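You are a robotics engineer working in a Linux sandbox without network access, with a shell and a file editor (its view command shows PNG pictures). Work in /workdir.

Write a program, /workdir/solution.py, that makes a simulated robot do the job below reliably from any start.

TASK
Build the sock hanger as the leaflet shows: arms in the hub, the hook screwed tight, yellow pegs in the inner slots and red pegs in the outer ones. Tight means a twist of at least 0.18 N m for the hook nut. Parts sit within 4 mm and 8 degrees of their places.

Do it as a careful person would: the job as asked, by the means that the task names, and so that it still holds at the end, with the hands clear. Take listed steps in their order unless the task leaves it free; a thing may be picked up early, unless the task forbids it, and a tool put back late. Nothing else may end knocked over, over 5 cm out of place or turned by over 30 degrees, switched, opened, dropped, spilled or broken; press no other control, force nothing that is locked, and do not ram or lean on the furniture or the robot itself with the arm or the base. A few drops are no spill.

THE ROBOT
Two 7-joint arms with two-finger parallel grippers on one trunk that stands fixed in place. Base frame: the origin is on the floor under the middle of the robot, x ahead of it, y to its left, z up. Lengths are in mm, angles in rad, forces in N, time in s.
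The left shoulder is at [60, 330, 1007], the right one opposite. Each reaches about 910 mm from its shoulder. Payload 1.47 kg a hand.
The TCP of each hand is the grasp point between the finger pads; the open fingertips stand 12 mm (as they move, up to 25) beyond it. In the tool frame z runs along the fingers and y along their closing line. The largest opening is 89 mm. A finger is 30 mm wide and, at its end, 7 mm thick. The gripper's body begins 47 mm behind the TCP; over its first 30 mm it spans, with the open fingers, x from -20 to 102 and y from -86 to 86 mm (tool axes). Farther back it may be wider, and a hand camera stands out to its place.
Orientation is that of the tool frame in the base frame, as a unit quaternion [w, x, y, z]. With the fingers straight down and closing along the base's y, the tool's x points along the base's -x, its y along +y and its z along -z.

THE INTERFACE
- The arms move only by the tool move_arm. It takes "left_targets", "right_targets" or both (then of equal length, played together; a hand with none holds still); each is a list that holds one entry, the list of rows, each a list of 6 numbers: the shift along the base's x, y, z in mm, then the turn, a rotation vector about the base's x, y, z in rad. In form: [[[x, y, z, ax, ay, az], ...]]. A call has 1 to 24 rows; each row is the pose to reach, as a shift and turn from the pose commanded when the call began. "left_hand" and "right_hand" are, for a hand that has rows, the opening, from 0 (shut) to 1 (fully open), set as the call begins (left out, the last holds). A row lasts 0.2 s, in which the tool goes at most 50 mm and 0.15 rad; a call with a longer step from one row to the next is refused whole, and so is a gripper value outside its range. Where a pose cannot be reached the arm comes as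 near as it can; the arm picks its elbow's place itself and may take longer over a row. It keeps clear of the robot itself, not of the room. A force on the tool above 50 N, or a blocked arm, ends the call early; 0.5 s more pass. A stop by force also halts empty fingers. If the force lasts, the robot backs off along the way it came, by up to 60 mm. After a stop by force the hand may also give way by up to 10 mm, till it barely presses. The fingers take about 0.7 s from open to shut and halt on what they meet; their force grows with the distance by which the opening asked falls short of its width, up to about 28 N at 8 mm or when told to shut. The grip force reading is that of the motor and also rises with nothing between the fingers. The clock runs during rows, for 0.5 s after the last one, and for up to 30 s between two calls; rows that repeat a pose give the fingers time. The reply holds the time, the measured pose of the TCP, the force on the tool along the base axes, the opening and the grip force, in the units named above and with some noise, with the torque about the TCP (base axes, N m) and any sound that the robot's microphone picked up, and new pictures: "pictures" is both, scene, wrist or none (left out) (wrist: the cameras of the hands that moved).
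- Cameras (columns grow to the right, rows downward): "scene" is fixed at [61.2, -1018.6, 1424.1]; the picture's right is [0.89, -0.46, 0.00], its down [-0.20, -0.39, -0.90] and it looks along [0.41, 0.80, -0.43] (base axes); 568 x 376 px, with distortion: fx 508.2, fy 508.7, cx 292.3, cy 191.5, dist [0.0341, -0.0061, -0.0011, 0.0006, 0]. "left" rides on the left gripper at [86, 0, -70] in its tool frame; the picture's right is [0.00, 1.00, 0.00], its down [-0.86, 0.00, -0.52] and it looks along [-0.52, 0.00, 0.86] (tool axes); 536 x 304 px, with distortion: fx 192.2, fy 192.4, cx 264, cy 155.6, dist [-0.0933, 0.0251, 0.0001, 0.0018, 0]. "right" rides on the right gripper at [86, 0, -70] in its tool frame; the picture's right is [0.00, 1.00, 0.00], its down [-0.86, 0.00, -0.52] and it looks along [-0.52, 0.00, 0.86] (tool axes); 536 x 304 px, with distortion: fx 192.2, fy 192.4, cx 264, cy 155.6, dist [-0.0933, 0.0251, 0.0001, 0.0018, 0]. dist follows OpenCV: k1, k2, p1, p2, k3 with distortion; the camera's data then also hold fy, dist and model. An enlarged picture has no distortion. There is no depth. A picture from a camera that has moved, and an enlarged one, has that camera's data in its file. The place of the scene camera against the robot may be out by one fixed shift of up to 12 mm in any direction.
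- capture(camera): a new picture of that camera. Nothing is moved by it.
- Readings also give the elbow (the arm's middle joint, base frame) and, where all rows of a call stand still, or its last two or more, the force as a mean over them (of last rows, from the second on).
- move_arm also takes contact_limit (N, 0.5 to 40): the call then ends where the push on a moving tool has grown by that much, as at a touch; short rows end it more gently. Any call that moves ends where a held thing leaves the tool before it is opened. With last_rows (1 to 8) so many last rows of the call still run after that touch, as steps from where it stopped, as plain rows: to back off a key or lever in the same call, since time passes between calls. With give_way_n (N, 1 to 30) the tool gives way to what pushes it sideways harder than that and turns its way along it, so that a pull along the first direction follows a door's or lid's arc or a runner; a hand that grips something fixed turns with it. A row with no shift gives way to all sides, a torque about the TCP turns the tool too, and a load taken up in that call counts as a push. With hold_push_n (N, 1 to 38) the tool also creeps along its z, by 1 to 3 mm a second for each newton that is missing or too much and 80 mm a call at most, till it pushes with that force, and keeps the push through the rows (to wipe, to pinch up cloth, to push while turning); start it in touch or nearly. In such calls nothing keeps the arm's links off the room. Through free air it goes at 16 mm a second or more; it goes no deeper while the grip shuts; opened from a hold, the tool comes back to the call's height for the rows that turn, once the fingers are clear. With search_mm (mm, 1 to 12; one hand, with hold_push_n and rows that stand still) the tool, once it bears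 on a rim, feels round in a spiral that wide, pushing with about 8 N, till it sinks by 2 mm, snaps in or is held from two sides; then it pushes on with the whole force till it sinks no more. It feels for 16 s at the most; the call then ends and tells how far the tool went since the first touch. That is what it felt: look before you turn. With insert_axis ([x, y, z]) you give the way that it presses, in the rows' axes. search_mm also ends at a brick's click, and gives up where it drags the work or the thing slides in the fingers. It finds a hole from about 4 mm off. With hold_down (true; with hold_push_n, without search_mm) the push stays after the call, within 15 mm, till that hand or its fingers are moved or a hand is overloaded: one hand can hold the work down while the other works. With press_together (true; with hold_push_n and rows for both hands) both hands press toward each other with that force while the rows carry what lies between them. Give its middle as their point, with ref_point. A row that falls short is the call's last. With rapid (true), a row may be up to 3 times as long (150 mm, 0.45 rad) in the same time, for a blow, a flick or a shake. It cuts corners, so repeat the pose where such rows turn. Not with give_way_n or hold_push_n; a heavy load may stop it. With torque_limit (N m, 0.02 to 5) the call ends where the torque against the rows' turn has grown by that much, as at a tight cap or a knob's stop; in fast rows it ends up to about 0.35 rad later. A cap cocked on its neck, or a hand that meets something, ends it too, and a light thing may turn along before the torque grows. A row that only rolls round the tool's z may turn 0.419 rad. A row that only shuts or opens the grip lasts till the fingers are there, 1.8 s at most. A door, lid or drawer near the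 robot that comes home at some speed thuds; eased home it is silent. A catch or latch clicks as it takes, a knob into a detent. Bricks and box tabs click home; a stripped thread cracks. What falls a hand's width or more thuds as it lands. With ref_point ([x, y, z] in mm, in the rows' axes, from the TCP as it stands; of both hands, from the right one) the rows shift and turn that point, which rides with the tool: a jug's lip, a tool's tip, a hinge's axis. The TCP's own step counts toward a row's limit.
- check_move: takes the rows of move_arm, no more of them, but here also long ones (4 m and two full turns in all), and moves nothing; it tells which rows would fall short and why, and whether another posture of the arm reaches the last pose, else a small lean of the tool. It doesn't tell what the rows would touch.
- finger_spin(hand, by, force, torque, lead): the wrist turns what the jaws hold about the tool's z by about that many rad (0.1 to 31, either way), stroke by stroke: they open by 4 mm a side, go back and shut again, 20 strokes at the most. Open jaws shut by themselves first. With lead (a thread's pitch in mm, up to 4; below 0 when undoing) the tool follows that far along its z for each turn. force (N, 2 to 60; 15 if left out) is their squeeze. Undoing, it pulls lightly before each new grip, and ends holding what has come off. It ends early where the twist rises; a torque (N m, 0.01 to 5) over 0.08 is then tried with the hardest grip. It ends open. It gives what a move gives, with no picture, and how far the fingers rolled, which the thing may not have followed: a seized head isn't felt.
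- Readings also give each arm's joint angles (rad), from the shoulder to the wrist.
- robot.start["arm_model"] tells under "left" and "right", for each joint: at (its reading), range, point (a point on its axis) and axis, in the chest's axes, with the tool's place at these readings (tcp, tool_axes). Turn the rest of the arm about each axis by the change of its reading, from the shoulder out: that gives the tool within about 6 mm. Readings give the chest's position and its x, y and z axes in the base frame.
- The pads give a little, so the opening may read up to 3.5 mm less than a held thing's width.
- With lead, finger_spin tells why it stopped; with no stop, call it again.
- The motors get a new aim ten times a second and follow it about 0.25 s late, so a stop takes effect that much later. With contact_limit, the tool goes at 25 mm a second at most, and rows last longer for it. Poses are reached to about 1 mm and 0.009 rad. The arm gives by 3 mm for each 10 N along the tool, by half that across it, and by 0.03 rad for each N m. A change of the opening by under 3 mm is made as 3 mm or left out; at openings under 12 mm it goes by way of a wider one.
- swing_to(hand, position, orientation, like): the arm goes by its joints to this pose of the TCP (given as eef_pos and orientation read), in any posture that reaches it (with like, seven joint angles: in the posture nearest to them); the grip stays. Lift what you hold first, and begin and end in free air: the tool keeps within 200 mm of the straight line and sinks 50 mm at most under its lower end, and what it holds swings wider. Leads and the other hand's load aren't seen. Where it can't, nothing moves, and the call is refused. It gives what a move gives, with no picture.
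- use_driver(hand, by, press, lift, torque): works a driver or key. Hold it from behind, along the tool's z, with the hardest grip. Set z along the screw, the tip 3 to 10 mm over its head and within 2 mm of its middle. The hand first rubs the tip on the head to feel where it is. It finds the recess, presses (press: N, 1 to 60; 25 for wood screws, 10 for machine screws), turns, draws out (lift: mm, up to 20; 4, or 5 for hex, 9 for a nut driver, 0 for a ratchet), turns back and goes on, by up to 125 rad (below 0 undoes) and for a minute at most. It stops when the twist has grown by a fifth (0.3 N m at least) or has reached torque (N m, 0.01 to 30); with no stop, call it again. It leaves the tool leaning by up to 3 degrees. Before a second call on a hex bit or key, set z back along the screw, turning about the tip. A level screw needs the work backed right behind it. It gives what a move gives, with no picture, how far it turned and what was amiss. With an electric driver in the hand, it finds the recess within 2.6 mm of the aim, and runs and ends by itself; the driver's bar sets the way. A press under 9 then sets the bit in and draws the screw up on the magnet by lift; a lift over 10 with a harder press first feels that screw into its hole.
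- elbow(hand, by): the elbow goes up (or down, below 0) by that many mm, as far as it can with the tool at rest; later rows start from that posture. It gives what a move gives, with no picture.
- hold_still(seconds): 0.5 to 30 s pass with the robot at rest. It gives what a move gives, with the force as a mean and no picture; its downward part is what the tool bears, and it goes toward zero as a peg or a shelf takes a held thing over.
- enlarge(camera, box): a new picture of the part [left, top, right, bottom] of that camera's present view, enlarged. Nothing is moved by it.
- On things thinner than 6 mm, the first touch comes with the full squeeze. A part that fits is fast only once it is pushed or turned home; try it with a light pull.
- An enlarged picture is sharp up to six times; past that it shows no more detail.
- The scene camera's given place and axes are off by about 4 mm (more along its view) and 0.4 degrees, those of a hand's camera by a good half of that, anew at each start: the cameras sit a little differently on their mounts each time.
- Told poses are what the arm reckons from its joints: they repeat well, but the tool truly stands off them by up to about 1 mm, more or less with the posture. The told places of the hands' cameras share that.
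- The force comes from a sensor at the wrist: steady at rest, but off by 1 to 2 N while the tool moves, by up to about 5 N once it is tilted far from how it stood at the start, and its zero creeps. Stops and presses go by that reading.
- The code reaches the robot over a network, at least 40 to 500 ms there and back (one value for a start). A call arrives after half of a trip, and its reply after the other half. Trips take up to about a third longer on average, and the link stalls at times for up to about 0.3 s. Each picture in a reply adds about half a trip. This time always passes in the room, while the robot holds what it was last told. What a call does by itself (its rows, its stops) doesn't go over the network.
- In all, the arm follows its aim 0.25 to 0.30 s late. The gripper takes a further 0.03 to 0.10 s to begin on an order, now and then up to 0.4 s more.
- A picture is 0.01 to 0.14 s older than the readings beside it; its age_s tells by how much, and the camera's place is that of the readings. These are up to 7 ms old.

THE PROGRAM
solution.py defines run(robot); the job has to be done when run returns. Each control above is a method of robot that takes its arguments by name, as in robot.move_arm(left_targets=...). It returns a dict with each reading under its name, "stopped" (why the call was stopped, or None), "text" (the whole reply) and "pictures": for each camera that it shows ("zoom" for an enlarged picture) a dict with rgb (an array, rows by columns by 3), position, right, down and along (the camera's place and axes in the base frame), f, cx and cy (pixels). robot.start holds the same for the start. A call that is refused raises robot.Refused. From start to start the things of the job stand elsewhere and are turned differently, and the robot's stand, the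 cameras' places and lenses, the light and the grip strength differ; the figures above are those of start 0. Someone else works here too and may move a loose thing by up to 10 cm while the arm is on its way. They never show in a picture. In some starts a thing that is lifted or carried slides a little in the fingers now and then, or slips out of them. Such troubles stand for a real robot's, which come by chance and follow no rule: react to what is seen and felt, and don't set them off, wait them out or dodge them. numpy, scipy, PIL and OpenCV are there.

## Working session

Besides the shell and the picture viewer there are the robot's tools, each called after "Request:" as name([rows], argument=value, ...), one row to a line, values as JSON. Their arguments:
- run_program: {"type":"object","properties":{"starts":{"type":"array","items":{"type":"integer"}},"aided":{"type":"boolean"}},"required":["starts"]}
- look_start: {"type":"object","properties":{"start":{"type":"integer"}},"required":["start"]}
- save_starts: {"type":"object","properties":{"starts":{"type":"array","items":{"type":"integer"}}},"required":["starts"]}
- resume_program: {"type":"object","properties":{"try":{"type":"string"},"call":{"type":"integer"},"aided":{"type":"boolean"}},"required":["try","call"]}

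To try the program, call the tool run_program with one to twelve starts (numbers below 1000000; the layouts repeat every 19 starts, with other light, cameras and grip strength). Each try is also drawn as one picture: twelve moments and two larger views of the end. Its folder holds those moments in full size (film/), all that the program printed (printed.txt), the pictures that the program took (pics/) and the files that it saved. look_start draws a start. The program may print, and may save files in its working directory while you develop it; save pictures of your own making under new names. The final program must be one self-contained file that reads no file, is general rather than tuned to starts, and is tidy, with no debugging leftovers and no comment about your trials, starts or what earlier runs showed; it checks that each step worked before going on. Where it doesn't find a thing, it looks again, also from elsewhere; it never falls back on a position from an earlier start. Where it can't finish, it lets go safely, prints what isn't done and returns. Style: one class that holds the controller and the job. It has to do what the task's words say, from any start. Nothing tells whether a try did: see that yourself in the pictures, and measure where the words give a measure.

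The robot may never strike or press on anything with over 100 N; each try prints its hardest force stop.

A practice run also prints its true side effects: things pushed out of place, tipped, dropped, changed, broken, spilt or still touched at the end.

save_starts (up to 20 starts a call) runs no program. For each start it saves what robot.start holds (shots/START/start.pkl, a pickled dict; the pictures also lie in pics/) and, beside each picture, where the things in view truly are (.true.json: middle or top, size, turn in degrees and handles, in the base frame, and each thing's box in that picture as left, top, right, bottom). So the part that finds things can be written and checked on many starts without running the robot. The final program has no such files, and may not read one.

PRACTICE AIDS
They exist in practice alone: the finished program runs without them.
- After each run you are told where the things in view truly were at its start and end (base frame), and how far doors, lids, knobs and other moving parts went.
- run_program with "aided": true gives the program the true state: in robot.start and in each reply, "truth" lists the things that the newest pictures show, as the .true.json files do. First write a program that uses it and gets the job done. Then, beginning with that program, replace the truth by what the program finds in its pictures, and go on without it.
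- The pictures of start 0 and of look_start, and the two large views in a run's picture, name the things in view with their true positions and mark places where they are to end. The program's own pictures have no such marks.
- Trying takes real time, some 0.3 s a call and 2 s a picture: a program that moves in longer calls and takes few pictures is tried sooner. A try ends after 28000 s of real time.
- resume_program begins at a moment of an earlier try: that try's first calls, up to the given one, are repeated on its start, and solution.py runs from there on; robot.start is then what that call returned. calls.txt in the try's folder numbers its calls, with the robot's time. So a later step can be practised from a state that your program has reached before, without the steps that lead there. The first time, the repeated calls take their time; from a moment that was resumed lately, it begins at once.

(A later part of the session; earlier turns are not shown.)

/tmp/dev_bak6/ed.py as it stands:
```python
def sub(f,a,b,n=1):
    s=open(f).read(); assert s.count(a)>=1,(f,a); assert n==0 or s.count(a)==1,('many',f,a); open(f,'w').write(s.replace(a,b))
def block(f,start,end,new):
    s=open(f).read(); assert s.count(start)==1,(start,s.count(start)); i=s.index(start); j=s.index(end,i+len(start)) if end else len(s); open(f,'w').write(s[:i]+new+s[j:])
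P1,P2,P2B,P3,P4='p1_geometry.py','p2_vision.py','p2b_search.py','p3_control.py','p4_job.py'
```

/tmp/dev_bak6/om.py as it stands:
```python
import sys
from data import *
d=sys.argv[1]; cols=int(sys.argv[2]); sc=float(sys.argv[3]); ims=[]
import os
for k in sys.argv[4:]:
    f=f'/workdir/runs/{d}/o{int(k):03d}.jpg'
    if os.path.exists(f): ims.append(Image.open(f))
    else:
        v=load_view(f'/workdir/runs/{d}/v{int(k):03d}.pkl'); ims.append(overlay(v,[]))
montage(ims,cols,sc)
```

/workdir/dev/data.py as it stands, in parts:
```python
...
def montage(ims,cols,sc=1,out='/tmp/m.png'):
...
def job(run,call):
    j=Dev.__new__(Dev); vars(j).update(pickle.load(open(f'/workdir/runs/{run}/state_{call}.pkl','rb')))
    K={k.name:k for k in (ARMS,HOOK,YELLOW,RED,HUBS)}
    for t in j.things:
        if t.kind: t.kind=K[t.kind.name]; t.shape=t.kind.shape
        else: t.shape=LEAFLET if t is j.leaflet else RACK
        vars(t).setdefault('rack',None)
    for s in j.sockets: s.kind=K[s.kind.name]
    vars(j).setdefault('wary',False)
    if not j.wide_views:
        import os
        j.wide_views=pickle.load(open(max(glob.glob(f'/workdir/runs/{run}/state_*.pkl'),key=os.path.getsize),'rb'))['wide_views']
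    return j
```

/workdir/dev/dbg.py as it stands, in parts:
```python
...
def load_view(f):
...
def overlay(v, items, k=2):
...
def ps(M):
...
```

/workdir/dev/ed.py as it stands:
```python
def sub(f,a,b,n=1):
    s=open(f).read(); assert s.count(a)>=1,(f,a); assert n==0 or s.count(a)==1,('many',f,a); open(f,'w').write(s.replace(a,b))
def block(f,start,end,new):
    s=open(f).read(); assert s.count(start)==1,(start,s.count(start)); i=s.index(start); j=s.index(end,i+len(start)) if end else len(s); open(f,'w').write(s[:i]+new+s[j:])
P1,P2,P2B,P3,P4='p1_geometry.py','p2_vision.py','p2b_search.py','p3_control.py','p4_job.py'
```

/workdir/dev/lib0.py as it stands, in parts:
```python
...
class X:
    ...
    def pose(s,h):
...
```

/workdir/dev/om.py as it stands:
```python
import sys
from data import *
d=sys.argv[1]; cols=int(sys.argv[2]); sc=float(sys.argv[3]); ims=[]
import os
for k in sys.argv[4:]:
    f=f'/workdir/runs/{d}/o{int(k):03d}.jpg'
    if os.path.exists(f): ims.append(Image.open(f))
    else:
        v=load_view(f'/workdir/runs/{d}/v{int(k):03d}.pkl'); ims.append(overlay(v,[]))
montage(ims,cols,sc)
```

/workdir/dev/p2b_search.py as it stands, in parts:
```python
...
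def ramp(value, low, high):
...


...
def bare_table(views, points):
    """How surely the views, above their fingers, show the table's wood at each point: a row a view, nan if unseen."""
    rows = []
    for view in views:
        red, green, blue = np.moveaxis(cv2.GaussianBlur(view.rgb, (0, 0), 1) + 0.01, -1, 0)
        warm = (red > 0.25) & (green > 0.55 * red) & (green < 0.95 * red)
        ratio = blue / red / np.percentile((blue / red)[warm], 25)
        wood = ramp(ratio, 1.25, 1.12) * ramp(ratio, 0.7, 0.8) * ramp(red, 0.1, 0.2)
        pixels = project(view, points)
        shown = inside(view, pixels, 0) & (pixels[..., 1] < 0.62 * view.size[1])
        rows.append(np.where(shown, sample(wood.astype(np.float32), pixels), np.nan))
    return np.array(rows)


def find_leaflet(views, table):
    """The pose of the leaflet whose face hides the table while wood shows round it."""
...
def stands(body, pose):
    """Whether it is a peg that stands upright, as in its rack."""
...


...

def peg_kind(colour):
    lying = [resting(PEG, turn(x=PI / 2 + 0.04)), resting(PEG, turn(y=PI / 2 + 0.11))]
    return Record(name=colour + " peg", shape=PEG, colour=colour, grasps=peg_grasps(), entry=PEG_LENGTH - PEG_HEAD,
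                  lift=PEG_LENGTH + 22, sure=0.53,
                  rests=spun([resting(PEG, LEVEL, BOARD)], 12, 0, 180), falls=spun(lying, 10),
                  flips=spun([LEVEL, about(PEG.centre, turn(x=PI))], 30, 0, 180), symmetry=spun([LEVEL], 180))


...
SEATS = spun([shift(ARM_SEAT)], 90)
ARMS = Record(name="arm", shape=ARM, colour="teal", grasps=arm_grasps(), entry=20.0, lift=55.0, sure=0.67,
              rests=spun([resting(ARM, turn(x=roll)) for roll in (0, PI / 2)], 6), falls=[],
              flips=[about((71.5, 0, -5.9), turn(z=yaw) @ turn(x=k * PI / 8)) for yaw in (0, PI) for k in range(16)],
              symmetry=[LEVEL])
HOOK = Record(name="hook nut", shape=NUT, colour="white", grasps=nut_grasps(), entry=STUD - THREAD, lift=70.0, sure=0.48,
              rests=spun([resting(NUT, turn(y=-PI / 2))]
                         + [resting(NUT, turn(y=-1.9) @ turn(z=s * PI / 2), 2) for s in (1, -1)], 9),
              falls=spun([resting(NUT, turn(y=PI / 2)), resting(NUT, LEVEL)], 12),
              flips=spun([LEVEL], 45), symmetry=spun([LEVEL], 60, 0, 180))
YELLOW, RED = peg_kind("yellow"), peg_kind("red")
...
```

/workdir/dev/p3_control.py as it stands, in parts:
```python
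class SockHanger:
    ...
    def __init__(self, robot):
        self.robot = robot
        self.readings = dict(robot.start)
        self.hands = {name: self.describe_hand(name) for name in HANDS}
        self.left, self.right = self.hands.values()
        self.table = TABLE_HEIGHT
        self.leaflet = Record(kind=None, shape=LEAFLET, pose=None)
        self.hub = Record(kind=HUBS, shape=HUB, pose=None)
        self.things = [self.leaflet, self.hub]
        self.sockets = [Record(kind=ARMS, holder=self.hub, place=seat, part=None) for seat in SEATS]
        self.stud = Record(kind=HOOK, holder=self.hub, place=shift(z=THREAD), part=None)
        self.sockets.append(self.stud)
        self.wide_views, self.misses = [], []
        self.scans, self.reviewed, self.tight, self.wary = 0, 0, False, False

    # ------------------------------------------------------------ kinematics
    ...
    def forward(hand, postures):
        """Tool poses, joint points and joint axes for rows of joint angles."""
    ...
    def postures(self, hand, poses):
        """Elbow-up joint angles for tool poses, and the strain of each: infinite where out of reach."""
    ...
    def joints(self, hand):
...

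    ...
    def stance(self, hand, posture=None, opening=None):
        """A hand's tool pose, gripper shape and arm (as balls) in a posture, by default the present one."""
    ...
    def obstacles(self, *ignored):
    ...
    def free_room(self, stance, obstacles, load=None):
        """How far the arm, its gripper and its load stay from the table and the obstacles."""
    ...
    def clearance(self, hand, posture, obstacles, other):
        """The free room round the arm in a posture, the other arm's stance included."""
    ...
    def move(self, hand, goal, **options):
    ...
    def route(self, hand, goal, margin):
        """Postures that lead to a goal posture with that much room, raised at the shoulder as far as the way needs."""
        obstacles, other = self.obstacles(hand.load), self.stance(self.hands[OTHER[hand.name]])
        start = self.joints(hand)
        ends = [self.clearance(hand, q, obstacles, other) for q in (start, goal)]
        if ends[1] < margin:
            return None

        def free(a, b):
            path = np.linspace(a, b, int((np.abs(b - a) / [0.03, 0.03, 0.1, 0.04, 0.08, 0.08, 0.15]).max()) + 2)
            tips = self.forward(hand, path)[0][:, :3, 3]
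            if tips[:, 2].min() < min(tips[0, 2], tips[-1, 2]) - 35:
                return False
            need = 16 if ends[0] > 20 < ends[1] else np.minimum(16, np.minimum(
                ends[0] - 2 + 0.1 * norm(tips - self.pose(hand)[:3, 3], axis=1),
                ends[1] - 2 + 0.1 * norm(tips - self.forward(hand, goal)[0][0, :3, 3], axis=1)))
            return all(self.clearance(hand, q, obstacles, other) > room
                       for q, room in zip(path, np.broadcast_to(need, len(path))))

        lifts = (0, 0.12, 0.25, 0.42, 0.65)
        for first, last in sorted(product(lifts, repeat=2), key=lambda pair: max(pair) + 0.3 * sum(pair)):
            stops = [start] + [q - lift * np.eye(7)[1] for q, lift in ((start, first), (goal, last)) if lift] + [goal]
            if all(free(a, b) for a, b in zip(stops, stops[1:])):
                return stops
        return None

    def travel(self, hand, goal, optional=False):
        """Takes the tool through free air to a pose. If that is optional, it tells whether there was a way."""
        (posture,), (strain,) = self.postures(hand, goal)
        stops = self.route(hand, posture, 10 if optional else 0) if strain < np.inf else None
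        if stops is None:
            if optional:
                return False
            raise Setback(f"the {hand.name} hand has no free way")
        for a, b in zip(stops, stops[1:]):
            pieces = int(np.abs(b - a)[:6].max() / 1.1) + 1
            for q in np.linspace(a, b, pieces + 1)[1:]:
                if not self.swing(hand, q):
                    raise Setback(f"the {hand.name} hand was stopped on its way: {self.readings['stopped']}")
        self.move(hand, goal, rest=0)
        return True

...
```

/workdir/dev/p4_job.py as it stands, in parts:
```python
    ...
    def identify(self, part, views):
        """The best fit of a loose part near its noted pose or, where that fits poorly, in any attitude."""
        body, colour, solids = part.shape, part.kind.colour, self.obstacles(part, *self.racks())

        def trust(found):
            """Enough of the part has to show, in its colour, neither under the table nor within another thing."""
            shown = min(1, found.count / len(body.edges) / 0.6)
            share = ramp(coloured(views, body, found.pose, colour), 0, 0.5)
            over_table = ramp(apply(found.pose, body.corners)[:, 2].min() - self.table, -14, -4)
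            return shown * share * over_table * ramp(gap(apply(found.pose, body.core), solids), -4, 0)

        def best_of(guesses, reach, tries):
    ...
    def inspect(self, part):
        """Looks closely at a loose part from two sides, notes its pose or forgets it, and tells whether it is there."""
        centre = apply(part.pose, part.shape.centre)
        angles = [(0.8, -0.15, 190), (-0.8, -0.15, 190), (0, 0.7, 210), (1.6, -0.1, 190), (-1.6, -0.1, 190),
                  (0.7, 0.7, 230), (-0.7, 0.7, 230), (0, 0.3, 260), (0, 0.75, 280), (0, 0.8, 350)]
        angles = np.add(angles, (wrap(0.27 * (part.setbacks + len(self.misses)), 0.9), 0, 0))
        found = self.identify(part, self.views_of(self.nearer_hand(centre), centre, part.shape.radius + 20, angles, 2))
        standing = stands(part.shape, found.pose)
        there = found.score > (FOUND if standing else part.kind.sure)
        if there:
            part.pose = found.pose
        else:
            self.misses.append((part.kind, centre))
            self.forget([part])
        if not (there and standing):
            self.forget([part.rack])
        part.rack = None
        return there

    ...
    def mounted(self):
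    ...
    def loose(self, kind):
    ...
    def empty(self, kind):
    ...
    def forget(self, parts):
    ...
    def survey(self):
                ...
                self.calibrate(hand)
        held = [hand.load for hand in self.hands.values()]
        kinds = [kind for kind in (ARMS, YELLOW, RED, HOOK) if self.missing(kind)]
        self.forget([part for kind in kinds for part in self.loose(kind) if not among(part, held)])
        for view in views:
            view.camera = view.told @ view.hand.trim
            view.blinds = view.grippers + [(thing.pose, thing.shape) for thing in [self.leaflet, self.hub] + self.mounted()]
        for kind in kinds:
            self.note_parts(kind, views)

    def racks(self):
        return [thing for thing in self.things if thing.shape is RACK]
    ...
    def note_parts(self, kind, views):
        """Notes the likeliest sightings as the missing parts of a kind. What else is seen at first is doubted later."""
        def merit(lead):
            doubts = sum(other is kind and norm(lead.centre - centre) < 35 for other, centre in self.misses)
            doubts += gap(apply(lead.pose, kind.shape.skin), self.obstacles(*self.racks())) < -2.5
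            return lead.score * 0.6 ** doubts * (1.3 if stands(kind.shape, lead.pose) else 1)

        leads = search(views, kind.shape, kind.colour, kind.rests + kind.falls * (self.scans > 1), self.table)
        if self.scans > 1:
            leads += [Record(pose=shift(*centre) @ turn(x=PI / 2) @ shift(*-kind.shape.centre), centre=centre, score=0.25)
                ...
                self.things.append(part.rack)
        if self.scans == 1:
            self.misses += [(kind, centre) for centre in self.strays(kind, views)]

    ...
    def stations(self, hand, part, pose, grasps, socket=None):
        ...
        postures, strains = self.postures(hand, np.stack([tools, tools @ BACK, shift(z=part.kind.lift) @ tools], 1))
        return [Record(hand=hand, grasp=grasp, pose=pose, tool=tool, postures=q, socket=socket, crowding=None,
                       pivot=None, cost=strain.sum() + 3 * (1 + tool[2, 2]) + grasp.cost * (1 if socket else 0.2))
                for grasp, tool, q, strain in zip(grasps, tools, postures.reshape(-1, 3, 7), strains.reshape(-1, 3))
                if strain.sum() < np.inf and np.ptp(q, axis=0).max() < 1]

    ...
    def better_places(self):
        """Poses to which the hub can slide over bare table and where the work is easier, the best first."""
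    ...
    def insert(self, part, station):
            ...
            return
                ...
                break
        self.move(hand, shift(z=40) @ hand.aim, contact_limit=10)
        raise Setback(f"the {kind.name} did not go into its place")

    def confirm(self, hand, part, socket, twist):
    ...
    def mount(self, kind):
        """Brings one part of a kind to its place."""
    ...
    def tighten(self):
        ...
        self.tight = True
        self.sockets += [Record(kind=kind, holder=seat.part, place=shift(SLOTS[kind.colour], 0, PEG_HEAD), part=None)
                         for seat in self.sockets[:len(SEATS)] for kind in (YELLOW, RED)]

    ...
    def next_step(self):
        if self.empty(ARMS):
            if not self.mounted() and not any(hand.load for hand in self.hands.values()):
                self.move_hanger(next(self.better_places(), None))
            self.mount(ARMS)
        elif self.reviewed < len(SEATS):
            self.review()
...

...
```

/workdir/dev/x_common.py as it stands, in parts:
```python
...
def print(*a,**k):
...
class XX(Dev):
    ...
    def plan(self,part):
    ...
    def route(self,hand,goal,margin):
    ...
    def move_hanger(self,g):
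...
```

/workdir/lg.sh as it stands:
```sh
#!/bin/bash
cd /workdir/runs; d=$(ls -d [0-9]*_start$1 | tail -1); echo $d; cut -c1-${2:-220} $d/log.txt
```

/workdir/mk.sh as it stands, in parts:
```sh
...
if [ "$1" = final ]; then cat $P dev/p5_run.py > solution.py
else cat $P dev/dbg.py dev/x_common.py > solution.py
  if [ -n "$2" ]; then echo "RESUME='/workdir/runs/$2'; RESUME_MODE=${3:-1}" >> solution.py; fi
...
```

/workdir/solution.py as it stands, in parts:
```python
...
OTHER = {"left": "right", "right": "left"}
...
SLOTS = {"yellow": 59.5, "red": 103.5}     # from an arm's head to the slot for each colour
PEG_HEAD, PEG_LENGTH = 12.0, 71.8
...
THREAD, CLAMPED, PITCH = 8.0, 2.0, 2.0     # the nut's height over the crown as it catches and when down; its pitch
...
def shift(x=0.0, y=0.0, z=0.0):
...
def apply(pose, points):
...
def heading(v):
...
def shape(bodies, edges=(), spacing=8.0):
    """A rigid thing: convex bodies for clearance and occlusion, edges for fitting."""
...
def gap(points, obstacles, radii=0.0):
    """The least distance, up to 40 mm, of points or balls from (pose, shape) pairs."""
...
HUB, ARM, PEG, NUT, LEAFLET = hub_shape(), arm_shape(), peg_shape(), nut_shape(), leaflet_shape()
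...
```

View /tmp/m.png

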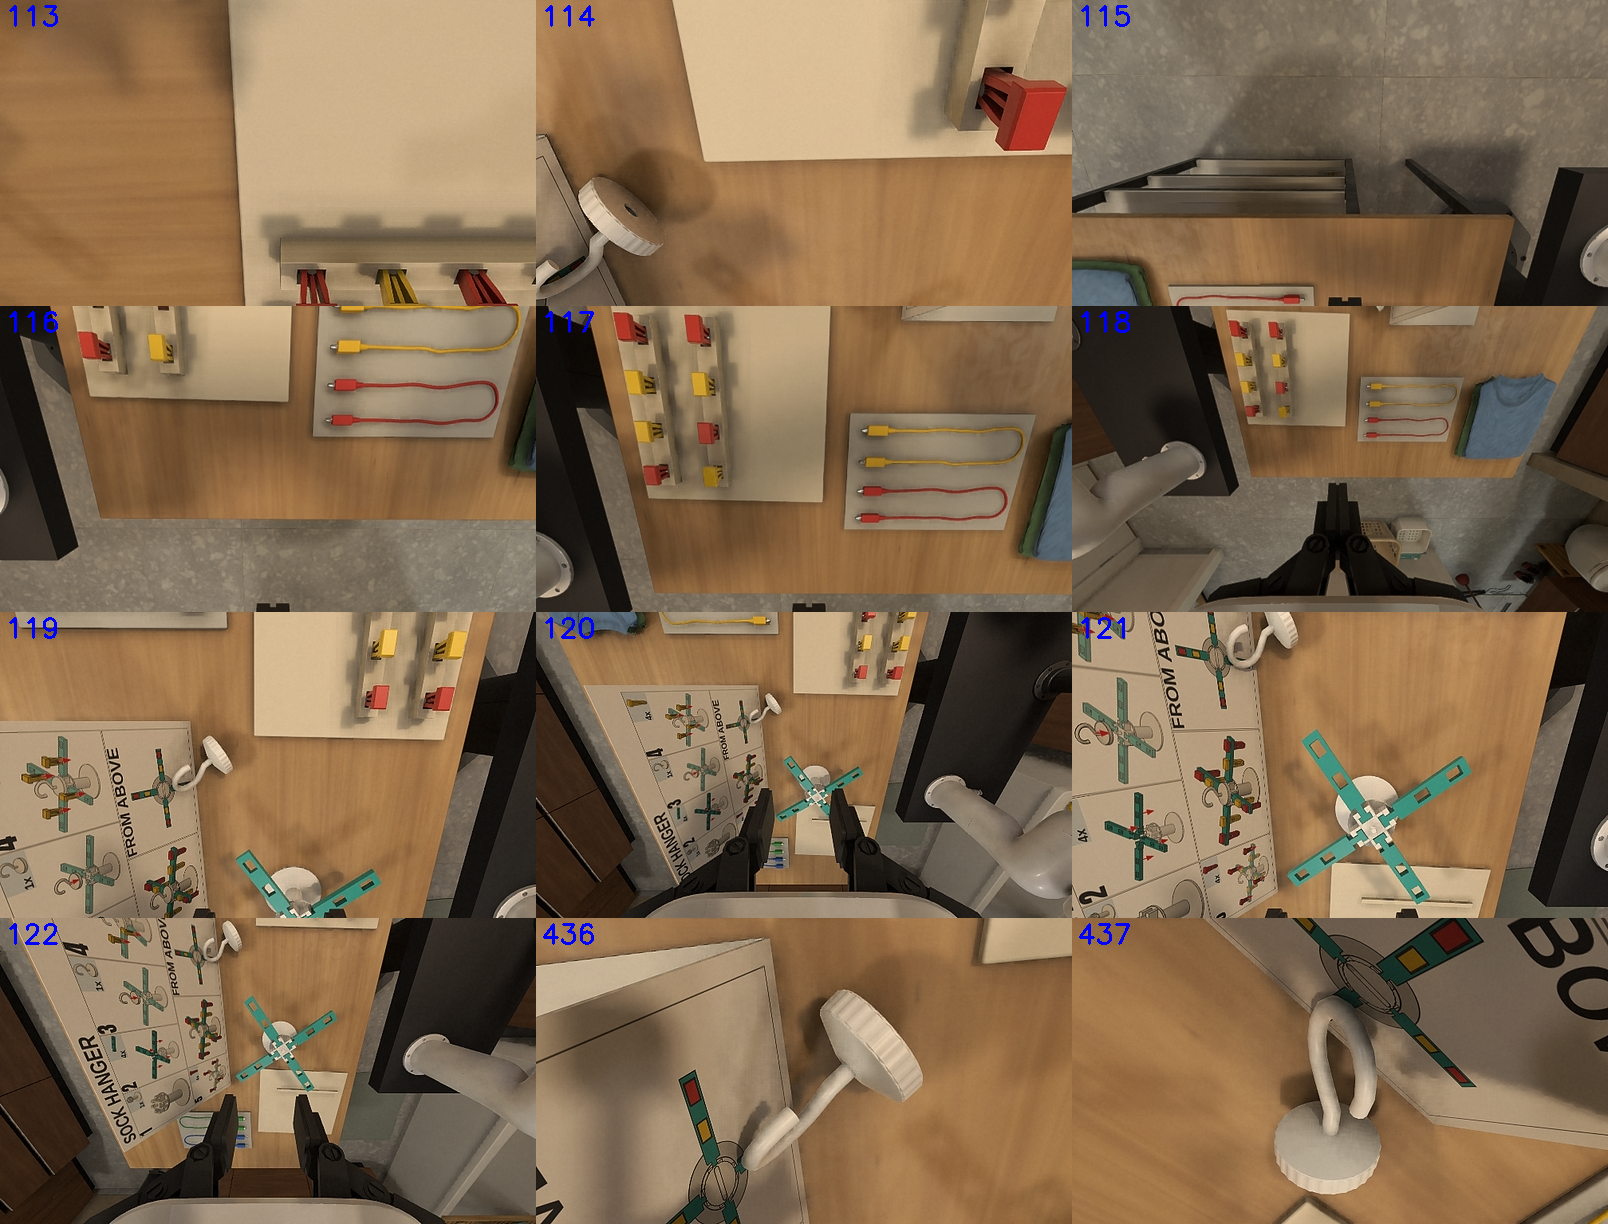

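```bash
cd /workdir/dev; cat > t_leaf2.py <<'E'
from data import *
import os
ims=[]
for R in sorted(glob.glob('/workdir/runs/02[2-9]_*/'))+sorted(glob.glob('/workdir/runs/0[3-9][0-9]_*/')):
    if not os.path.exists(R+'v012.pkl'): continue
    vs=[load_view(R+f'v{n:03d}.pkl') for n in range(1,13)]; f0=min(v.f for v in vs); ws=[v for v in vs if v.f<f0*1.1]
    r=find_leaflet(ws,740); print(R[14:-1],len(ws),f'{r.score:.2f}',r.pose[:2,3],round(heading(r.pose[:3,0]),2),flush=True)
    if r.score<0.62 and len(ims)<12:
        for v in ws:
            ims.append(overlay(v,[(LEAFLET,r.pose)],1))
            ys,xs=np.mgrid[:v.size[1],:v.size[0]]; pts=apply(v.camera,np.dstack([(xs-v.middle[0])/v.f,(ys-v.middle[1])/v.f,np.ones_like(xs)])*100)
            ims.append((np.nan_to_num(bare_table([v],pts)[0],nan=.5)*255).astype(np.uint8))
if ims: montage(ims,4,0.8)
E
python t_leaf2.py
```

```text
022_start33 4 0.80 [644. 225.] 0.0
022_start34 4 0.83 [692. 300.] 0.0
022_start35 4 0.88 [704. 180.] 0.0
022_start36 4 0.81 [800. 270.] 0.07
022_start37 4 0.88 [800. 180.] 0.0
022_start38 4 0.88 [788. 105.] 0.0
023_start39 4 0.85 [692. 240.] 0.07
023_start42 4 0.88 [644. 105.] 0.0
023_start43 4 0.90 [800. 135.] 0.0
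023_start45 4 0.88 [704.  90.] 0.07
023_start47 4 0.87 [836.  60.] 0.0
023_start49 4 0.88 [704. 180.] 0.0
024_start33 4 0.80 [644. 210.] 0.07
024_start35 4 0.88 [704. 180.] 0.0
024_start36 4 0.81 [800. 270.] 0.07
024_start38 4 0.89 [788. 105.] 0.0
024_start47 4 0.90 [836.  60.] 0.0
024_start49 4 0.89 [704. 180.] 0.0
026_start33 4 0.81 [644. 225.] 0.0
026_start41 4 0.40 [848. 165.] 0.07
026_start44 4 0.84 [788.  15.] 0.0
```

View /tmp/m.png

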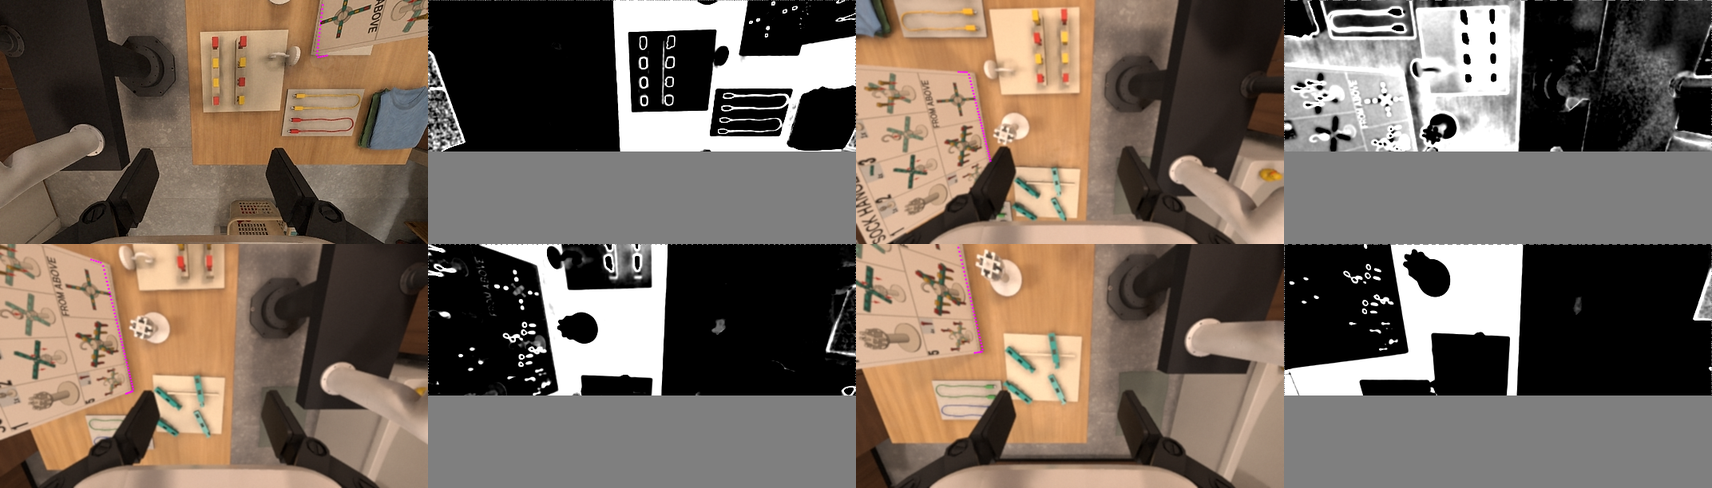

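```bash
cd /workdir/dev; python - <<'E'
from data import *
import os
for R in sorted(glob.glob('/workdir/runs/02[2-9]_*/')):
    if not os.path.exists(R+'v012.pkl') or '024' in R: continue
    vs=[load_view(R+f'v{n:03d}.pkl') for n in range(1,13)]; f0=min(v.f for v in vs); out=[]
    for v in [v for v in vs if v.f<f0*1.1]:
        red, green, blue = np.moveaxis(cv2.GaussianBlur(v.rgb, (0, 0), 1) + 0.01, -1, 0)
        warm = (red > 0.25) & (green > 0.55 * red) & (green < 0.95 * red); r=(blue/red)[warm]
        ref=np.percentile(r,7)
        for _ in range(3): ref=np.median(r[abs(r/ref-1)<0.12])
        out.append(f"{np.percentile(r,7):.2f}/{ref:.2f}/{np.percentile(r,25):.2f}({(abs(r/ref-1)<.12).mean():.2f})")
    print(R[14:-1],*out)
E
```

```text
022_start33 0.44/0.45/0.50(0.26) 0.43/0.47/0.49(0.30) 0.46/0.47/0.51(0.26) 0.46/0.48/0.49(0.30)
022_start34 0.44/0.47/0.49(0.32) 0.38/0.39/0.45(0.16) 0.38/0.43/0.44(0.35) 0.39/0.44/0.45(0.27)
022_start35 0.42/0.45/0.47(0.27) 0.43/0.48/0.49(0.30) 0.44/0.48/0.49(0.30) 0.45/0.48/0.49(0.29)
022_start36 0.46/0.47/0.54(0.21) 0.48/0.52/0.53(0.31) 0.49/0.51/0.53(0.28) 0.48/0.50/0.52(0.29)
022_start37 0.44/0.46/0.50(0.24) 0.44/0.47/0.52(0.22) 0.45/0.47/0.51(0.24) 0.45/0.47/0.48(0.30)
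022_start38 0.47/0.51/0.52(0.30) 0.46/0.47/0.50(0.28) 0.45/0.48/0.49(0.30) 0.45/0.48/0.50(0.28)
023_start39 0.46/0.48/0.52(0.27) 0.43/0.47/0.48(0.36) 0.42/0.47/0.49(0.28) 0.45/0.47/0.49(0.28)
023_start42 0.47/0.49/0.52(0.27) 0.46/0.50/0.53(0.28) 0.50/0.52/0.53(0.33) 0.48/0.52/0.53(0.41)
023_start43 0.44/0.47/0.49(0.29) 0.46/0.47/0.49(0.28) 0.45/0.47/0.49(0.29) 0.46/0.48/0.50(0.28)
023_start45 0.42/0.44/0.46(0.26) 0.50/0.51/0.54(0.29) 0.50/0.51/0.53(0.33) 0.49/0.52/0.53(0.35)
023_start47 0.47/0.50/0.56(0.21) 0.45/0.47/0.49(0.29) 0.43/0.47/0.48(0.33) 0.43/0.47/0.48(0.33)
023_start49 0.47/0.50/0.52(0.30) 0.44/0.48/0.49(0.33) 0.45/0.48/0.49(0.29) 0.45/0.48/0.50(0.31)
026_start33 0.44/0.45/0.50(0.26) 0.45/0.47/0.49(0.28) 0.44/0.47/0.49(0.28) 0.46/0.48/0.49(0.30)
026_start41 0.43/0.45/0.48(0.26) 0.45/0.47/0.59(0.19) 0.45/0.46/0.53(0.22) 0.45/0.46/0.49(0.26)
026_start44 0.44/0.47/0.50(0.25) 0.45/0.47/0.49(0.27) 0.44/0.47/0.48(0.35) 0.44/0.48/0.49(0.32)
```

```bash
cd /workdir/dev; cat > /tmp/e1.py <<'E'
from ed import *
sub(P2B,'[warm], 25)','[warm], 11)')
sub(P2B,'ramp(ratio, 1.25, 1.12) * ramp(ratio, 0.7, 0.8)','ramp(ratio, 1.32, 1.19) * ramp(ratio, 0.72, 0.82)')
E
PYTHONPATH=. python /tmp/e1.py; python t_leaf2.py | tr '\n' ';'; cat > /tmp/t12.py <<'E'
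import sys,re,os; sys.path.insert(0,'/workdir/dev')
from data import *
calls=sorted(int(f.split('_')[-1][:-4]) for f in glob.glob('/workdir/runs/026_start33/state_*.pkl'))
c=[c for c in calls if c>=222][0]; j=job('026_start33',c)
h=[h for h in j.hands.values() if h.load][0]; part=h.load
st=j.plan(part); goal=st[1].pose@inv(part.grip); (q,),(s,)=j.postures(h,goal)
ob,ot=j.obstacles(part),j.stance(j.hands[OTHER[h.name]])
print(c,ps(h.aim),ps(goal),s,j.joints(h),q,'hub',ps(j.hub.pose))
for lift in (0,.12,.25):
    print([round(j.clearance(h,a,ob,ot),1) for a in np.linspace(j.joints(h),j.joints(h)-lift*np.eye(7)[1] if lift else q,12)])
stn=j.stance(h); print(j.free_room(stn,ob),j.free_room(stn,ob,part),ps(part.pose))
E
python /tmp/t12.py
```

```text
022_start33 4 0.80 [644. 225.] 0.0;022_start34 4 0.83 [692. 300.] 0.0;022_start35 4 0.87 [704. 180.] 0.0;022_start36 4 0.80 [800. 270.] 0.07;022_start37 4 0.89 [800. 180.] 0.0;022_start38 4 0.88 [788. 105.] 0.0;023_start39 4 0.85 [692. 240.] 0.07;023_start42 4 0.89 [644. 105.] 0.0;023_start43 4 0.90 [800. 135.] 0.0;023_start45 4 0.88 [704.  90.] 0.07;023_start47 4 0.91 [836.  60.] 0.0;023_start49 4 0.88 [704. 180.] 0.0;024_start33 4 0.81 [644. 225.] 0.0;024_start35 4 0.88 [704. 180.] 0.0;024_start36 4 0.81 [800. 270.] 0.07;024_start38 4 0.89 [788. 105.] 0.0;024_start47 4 0.91 [836.  60.] 0.0;024_start49 4 0.89 [704. 180.] 0.0;026_start33 4 0.81 [644. 225.] 0.0;026_start41 4 0.87 [848. 165.] 0.0;026_start44 4 0.85 [788.  15.] 0.0;222 [428.82 344.15 823.14] [  6.59  -0.09 178.88] [498.58  28.18 901.84] [-151.61  -23.55  -90.3 ] 0.0 [ 0.04 -0.08 -0.09  2.6   0.02  0.61  0.05] [0.3  0.28 0.   2.52 2.33 1.33 2.23] hub [491.51 282.08 844.29] [35.51  0.    0.  ]
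[np.float64(12.8), np.float64(9.2), np.float64(-11.1), np.float64(-24.7), np.float64(-31.1), np.float64(-28.2), np.float64(-14.3), np.float64(10.1), np.float64(35.4), np.float64(27.4), np.float64(17.9), np.float64(30.9)]
[np.float64(12.8), np.float64(14.1), np.float64(18.3), np.float64(20.1), np.float64(19.1), np.float64(18.6), np.float64(17.5), np.float64(16.3), np.float64(15.2), np.float64(14.1), np.float64(13.1), np.float64(12.1)]
[np.float64(12.8), np.float64(18.7), np.float64(19.0), np.float64(17.2), np.float64(14.8), np.float64(12.7), np.float64(14.8), np.float64(16.9), np.float64(23.5), np.float64(31.0), np.float64(36.1), 40.0]
12.757330758139279 12.757330758139279 [390.44 339.4  795.09] [  6.42   0.08 180.  ]
```

```bash
cd /workdir; ./lg.sh 41 300 | awk '/INJECTED DROP arm hover .521/{f=1} f' | grep 'SURVEY\|loc inspect\|PRINT\|plan arm' | sed "s/('yel[^)]*), //g; s/('red[^)]*), //g" | awk '/loc inspect/{k=$4; s=$6; if(k==last){line=line" "s; next}; if(line)print line; line=$4" "s; last=k; next} {if(line)print line; line=""; print}' | cut -c1-190 | head -40
```

```text
PRINT INJECTED DROP arm hover [521.27 188.11 877.99] [71.52  0.26  0.01]
PRINT Setback 6: the arm has slipped out of the fingers
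v[145, s=0.23 s=0.38 s=0.49 s=0.56 s=0.58
SURVEY 4s table 740.1 [('hub', 517, 176, 798), ('hoo', 740, -46, 770), ('arm', 572, 515, 754), ('arm', 7
v[164, s=0.15 s=0.18 s=0.24 s=0.24 s=0.26
PRINT Setback 7: the arm has to be looked for
SURVEY 7s table 740.1 [('hub', 623, 163, 798), ('hoo', 740, -46, 770), ('arm', 720, 530, 754), ('arm', 5
v[184, s=0.04 s=0.09 s=0.11 s=0.11 s=0.11
PRINT Setback 8: the arm has to be looked for
SURVEY 5s table 740.1 [('hub', 518, 252, 798), ('hoo', 740, -46, 770), ('arm', 572, 525, 754), ('arm', 7
v[202, s=0.23 s=0.27 s=0.29 s=0.31 s=0.28
PRINT Setback 9: the arm has to be looked for
SURVEY 4s table 740.1 [('hub', 519, 163, 798), ('hoo', 740, -46, 770), ('arm', 572, 526, 754), ('arm', 5
v[218, s=0.72 s=0.72
  plan arm [('left', [52.0, 0.0, 15.0], [0.0, 0.0, -1.0], 0.1, 0.0), ('left', [52.0, 0.0, 15.0], [0.0, 0.0, -1.0], 0.1, 0.0)] 0.2s call 735
  plan arm [('left', [52.0, 0.0, 18.0], [-0.0, -0.0, -1.0], 0.0, 0.0), ('left', [52.0, 0.0, 18.0], [-0.0, -0.0, -1.0], 0.0, 0.0)] 0.2s call 745
PRINT Setback 10: the arm did not go into its place
  plan arm [('left', [50.0, 0.0, 18.0], [0.0, -0.0, -1.0], 0.0, 0.0), ('left', [50.0, 0.0, 18.0], [0.0, -0.0, -1.0], 0.0, 0.0)] 0.2s call 793
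PRINT Setback 11: the left hand was stopped on its way: stopped (left hand): the held thing left the tool; the commanded pose is now the measured one
v[238, s=0.80 s=0.79
v[240, s=0.82 s=0.82
  plan arm [('left', [102.0, 0.0, 15.0], [0.0, 0.0, -1.0], 0.4, 0.0), ('left', [102.0, 0.0, 15.0], [0.0, 0.0, -1.0], 1.7, 0.0)] 0.7s call 813
PRINT Setback 12: the arm did not come along
v[245, s=0.11 s=0.61 s=0.62 s=0.62 s=0.62
PRINT Setback 13: the arm has to be looked for
SURVEY 6s table 740.1 [('hub', 522, 162, 798), ('hoo', 740, -46, 770), ('arm', 549, 292, 754), ('arm', 5
v[261, s=0.76 s=0.76
  plan arm [('left', [81.0, 0.0, 15.0], [0.0, 0.0, -1.0], 0.2, 0.0), ('left', [81.0, 0.0, 15.0], [0.0, 0.0, -1.0], 1.0, 0.0)] 0.3s call 877
  plan arm [('left', [81.0, -1.0, 16.0], [-0.0, 0.0, -1.0], 0.0, 0.0), ('left', [81.0, -1.0, 16.0], [-0.0, 0.0, -1.0], 0.0, 0.0)] 0.2s call 887
PRINT Setback 14: the arm did not go into its place
  plan arm [('left', [81.0, -0.0, 16.0], [0.0, 0.0, -1.0], 0.0, 0.0), ('left', [81.0, -0.0, 16.0], [0.0, 0.0, -1.0], 0.0, 0.0)] 0.2s call 935
PRINT Setback 15: the arm did not go into its place
PRINT put down [705.02 245.7  762.35] [172.3    2.77   0.36]
PRINT Setback 16: the arm has to be taken afresh
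v[295, s=0.78 s=0.78
  plan arm [('left', [52.0, 0.0, 15.0], [0.0, 0.0, -1.0], 0.0, 0.0), ('left', [52.0, 0.0, 15.0], [0.0, 0.0, -1.0], 0.1, 0.0)] 0.2s call 1002
  plan arm [('left', [52.0, 0.0, 15.0], [-0.0, -0.0, -1.0], 0.0, 0.0), ('left', [52.0, 0.0, 15.0], [-0.0, -0.0, -1.0], 0.0, 0.0)] 0.1s call 1012
PRINT Setback 17: the arm did not go into its place
  plan arm [('left', [52.0, 0.0, 15.0], [0.0, -0.0, -1.0], 0.0, 0.0), ('left', [52.0, 0.0, 15.0], [0.0, -0.0, -1.0], 0.0, 0.0)] 0.1s call 1059
PRINT Setback 18: the arm did not go into its place
```

```bash
cd /workdir/dev; python om.py 026_start41 3 0.5 145 146 164 165 184 185 202 203 225; ../lg.sh 41 900 | awk '/INJECTED DROP arm hover .521/{f=1} f' | grep SURVEY | sed "s/('yel[^)]*), //g; s/('red[^)]*), //g" | head -5 | cut -c20-
```

```text
.1 [('hub', 517, 176, 798), ('hoo', 740, -46, 770), ('arm', 572, 515, 754), ('arm', 720, 529, 754), ('arm', 504, 213, 805), ('arm', 558, 539, 779)]
.1 [('hub', 623, 163, 798), ('hoo', 740, -46, 770), ('arm', 720, 530, 754), ('arm', 571, 516, 754), ('arm', 612, 187, 755), ('arm', 559, 537, 780)]
.1 [('hub', 518, 252, 798), ('hoo', 740, -46, 770), ('arm', 572, 525, 754), ('arm', 721, 532, 754), ('arm', 584, 322, 754), ('arm', 532, 290, 826)]
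.1 [('hub', 519, 163, 798), ('hoo', 740, -46, 770), ('arm', 572, 526, 754), ('arm', 585, 320, 754), ('arm', 721, 534, 754), ('arm', 560, 548, 784)]
.1 [('hub', 522, 162, 798), ('hoo', 740, -46, 770), ('arm', 549, 292, 754), ('arm', 572, 528, 754), ('arm', 721, 536, 754), ('arm', 721, 526, 776)]
```

View /tmp/m.png

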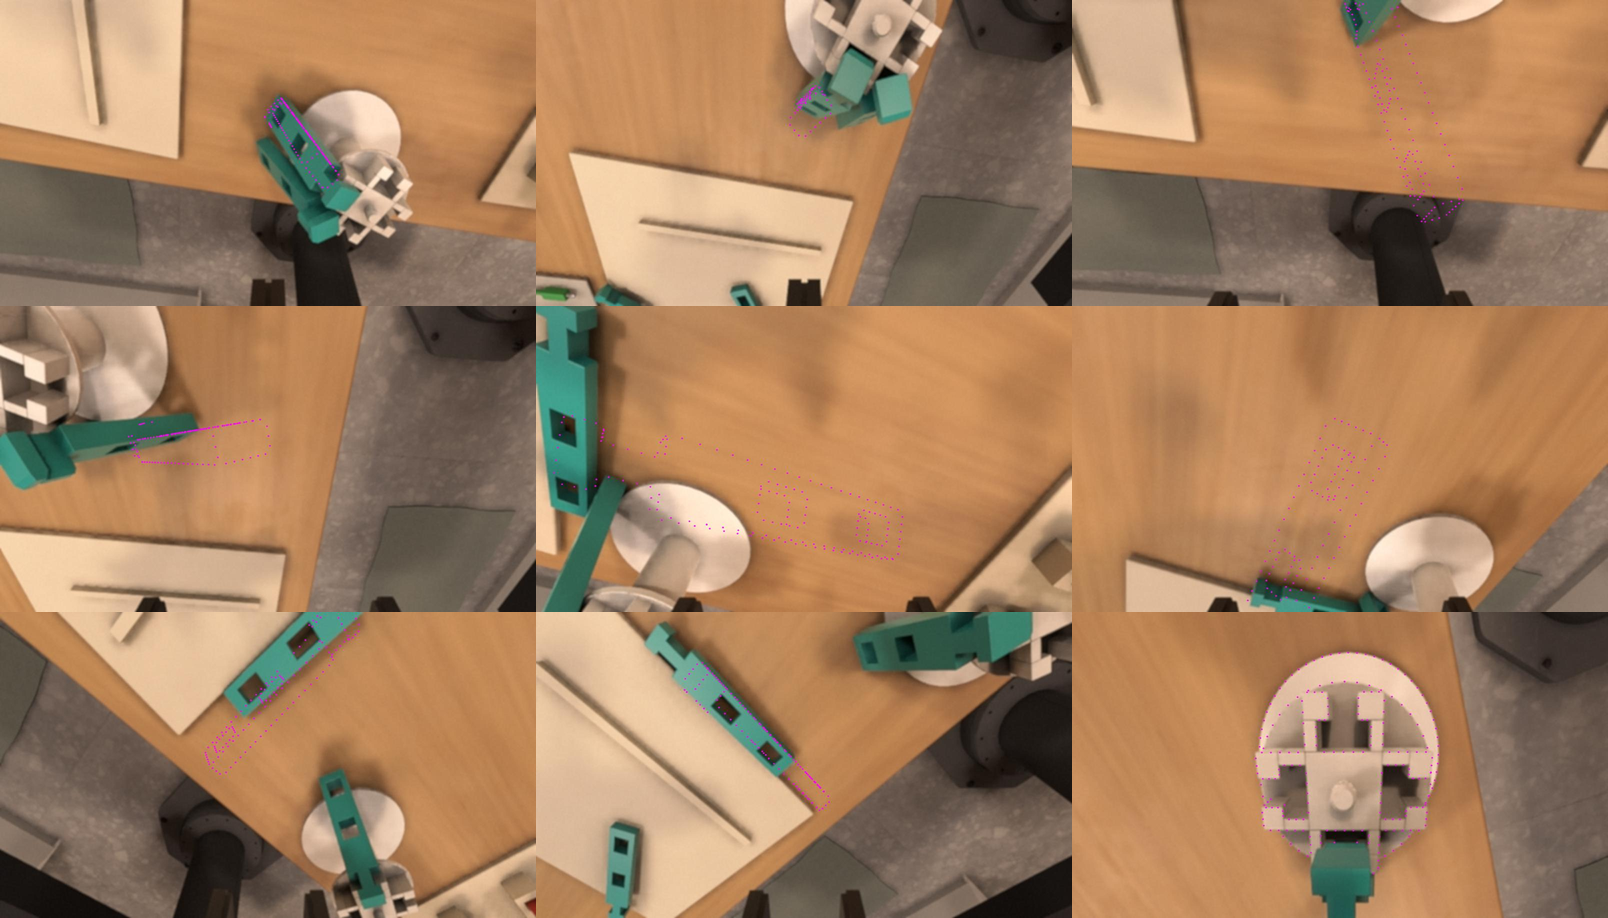

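```bash
cd /workdir/dev; cat > /tmp/e2.py <<'E'
from ed import *
sub(P4,'''        body, colour, solids = part.shape, part.kind.colour, self.obstacles(part, *self.racks())
''','''        body, colour = part.shape, part.kind.colour
        racked = [peg for peg in self.loose(YELLOW) + self.loose(RED) if peg is not part and stands(PEG, peg.pose)]
        solids = [(thing.pose, thing.shape) for thing in [self.hub] + self.mounted() + racked]
''')
sub(P4,'''            part.pose = found.pose
        else:
            self.misses''','''            part.pose = found.pose
            self.forget([other for other in self.loose(part.kind) if other is not part
                         and gap(apply(other.pose, other.shape.core), [(part.pose, part.shape)]) < -1])
        else:
            self.misses''')
# sockets remember failures
sub(P3,'''[Record(kind=ARMS, holder=self.hub, place=seat, part=None) for seat in SEATS]''','''[new_socket(ARMS, self.hub, seat) for seat in SEATS]''')
sub(P3,'''Record(kind=HOOK, holder=self.hub, place=shift(z=THREAD), part=None)''','''new_socket(HOOK, self.hub, shift(z=THREAD))''')
sub(P4,'''Record(kind=kind, holder=seat.part, place=shift(SLOTS[kind.colour], 0, PEG_HEAD), part=None)''','''new_socket(kind, seat.part, shift(SLOTS[kind.colour], 0, PEG_HEAD))''')
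sub(P2B,'def peg_kind(','''def new_socket(kind, holder, place):
    """The note on a place, in the frame of the thing that holds it, where a part of a kind belongs."""
    return Record(kind=kind, holder=holder, place=place, part=None, setbacks=0)


def peg_kind(''')
sub(P4,'''        self.move(hand, shift(z=40) @ hand.aim, contact_limit=10)
''','''        self.move(hand, shift(z=40) @ hand.aim, contact_limit=10)
        socket.setbacks += 1
''')
sub(P4,'''        return [Record(hand=hand, grasp=grasp, pose=pose, tool=tool, postures=q, socket=socket, crowding=None,
                       pivot=None, cost=strain.sum() + 3 * (1 + tool[2, 2]) + grasp.cost * (1 if socket else 0.2))
''','''        weight, doubt = (1, 3 * socket.setbacks) if socket else (0.2, 0)
        return [Record(hand=hand, grasp=grasp, pose=pose, tool=tool, postures=q, socket=socket, crowding=None,
                       pivot=None, cost=strain.sum() + 3 * (1 + tool[2, 2]) + weight * grasp.cost + doubt)
''')
# the hub is moved once; first complete survey
sub(P4,'''        if self.empty(ARMS):
            if not self.mounted() and not any(hand.load for hand in self.hands.values()):
                self.move_hanger(next(self.better_places(), None))
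            self.mount(ARMS)
''','''        if not self.placed:
            self.move_hanger(next(self.better_places(), None))
            self.placed = True
        elif self.empty(ARMS):
            self.mount(ARMS)
''')
sub(P3,'''        self.scans, self.reviewed, self.tight, self.wary = 0, 0, False, False
''','''        self.scans = self.reviewed = 0
        self.surveyed = self.placed = self.tight = self.wary = False
''')
sub(P4,'''            self.note_parts(kind, views)
''','''            self.note_parts(kind, views)
        self.surveyed = True
''')
sub(P4,'kind.falls * (self.scans > 1)','kind.falls * self.surveyed')
sub(P4,'if self.scans > 1:','if self.surveyed:')
sub(P4,'if self.scans == 1:','if not self.surveyed:')
# routes
block(P3,'        lifts = (0, 0.12','    def travel(','''        def raised(end):
            """Free postures over an end of the way, by the shoulder or straight up, each with a cost."""
            above, strains = self.postures(hand, [shift(z=z) @ self.forward(hand, end)[0][0] for z in (70, 140)])
            options = [(lift, end - lift * np.eye(7)[1]) for lift in (0.12, 0.25, 0.42, 0.65)]
            options += [(cost, q) for cost, q, strain in zip((0.3, 0.5), above, strains) if strain < np.inf]
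            return [(0, end)] + [(cost, q) for cost, q in options if np.abs(q - end).max() < 1 and free(end, q)]

        if free(start, goal):
            return [start, goal]
        pairs = [(max(a, b) + 0.3 * (a + b), p, q) for (a, p), (b, q) in product(raised(start), raised(goal))]
        for _, first, last in sorted(pairs, key=lambda pair: pair[0])[1:]:
            if free(first, last):
                return [start] + [q for q in (first, last) if q is not start and q is not goal] + [goal]
        return None

''')
sub(P3,'with that much room, raised at the shoulder as far as the way needs."""','with that much room, raised as far as the way needs it."""')
for f in ('x_common.py','data.py'):
    sub(f,"vars(j).setdefault('wary',False)","vars(j).setdefault('wary',False); vars(j).setdefault('surveyed',True); vars(j).setdefault('placed',True); [vars(s).setdefault('setbacks',0) for s in j.sockets]")
E
PYTHONPATH=. python /tmp/e2.py; cat >> /tmp/t12.py <<'E'
t=time.time(); r=j.route(h,q,0); print(r and [ps(j.forward(h,a)[0][0]) for a in r],time.time()-t)
E
python /tmp/t12.py | tail -1; grep -n "def move_hanger" -A30 p4_job.py | grep -n "return"
```

```text
['[428.22 343.98 822.88] [  6.58  -0.29 178.96]', '[428.22 343.98 962.88] [  6.58  -0.29 178.96]', '[498.58  28.18 901.84] [-151.61  -23.55  -90.3 ]'] 0.28987932205200195
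4:612-            return
11:619-            return
```

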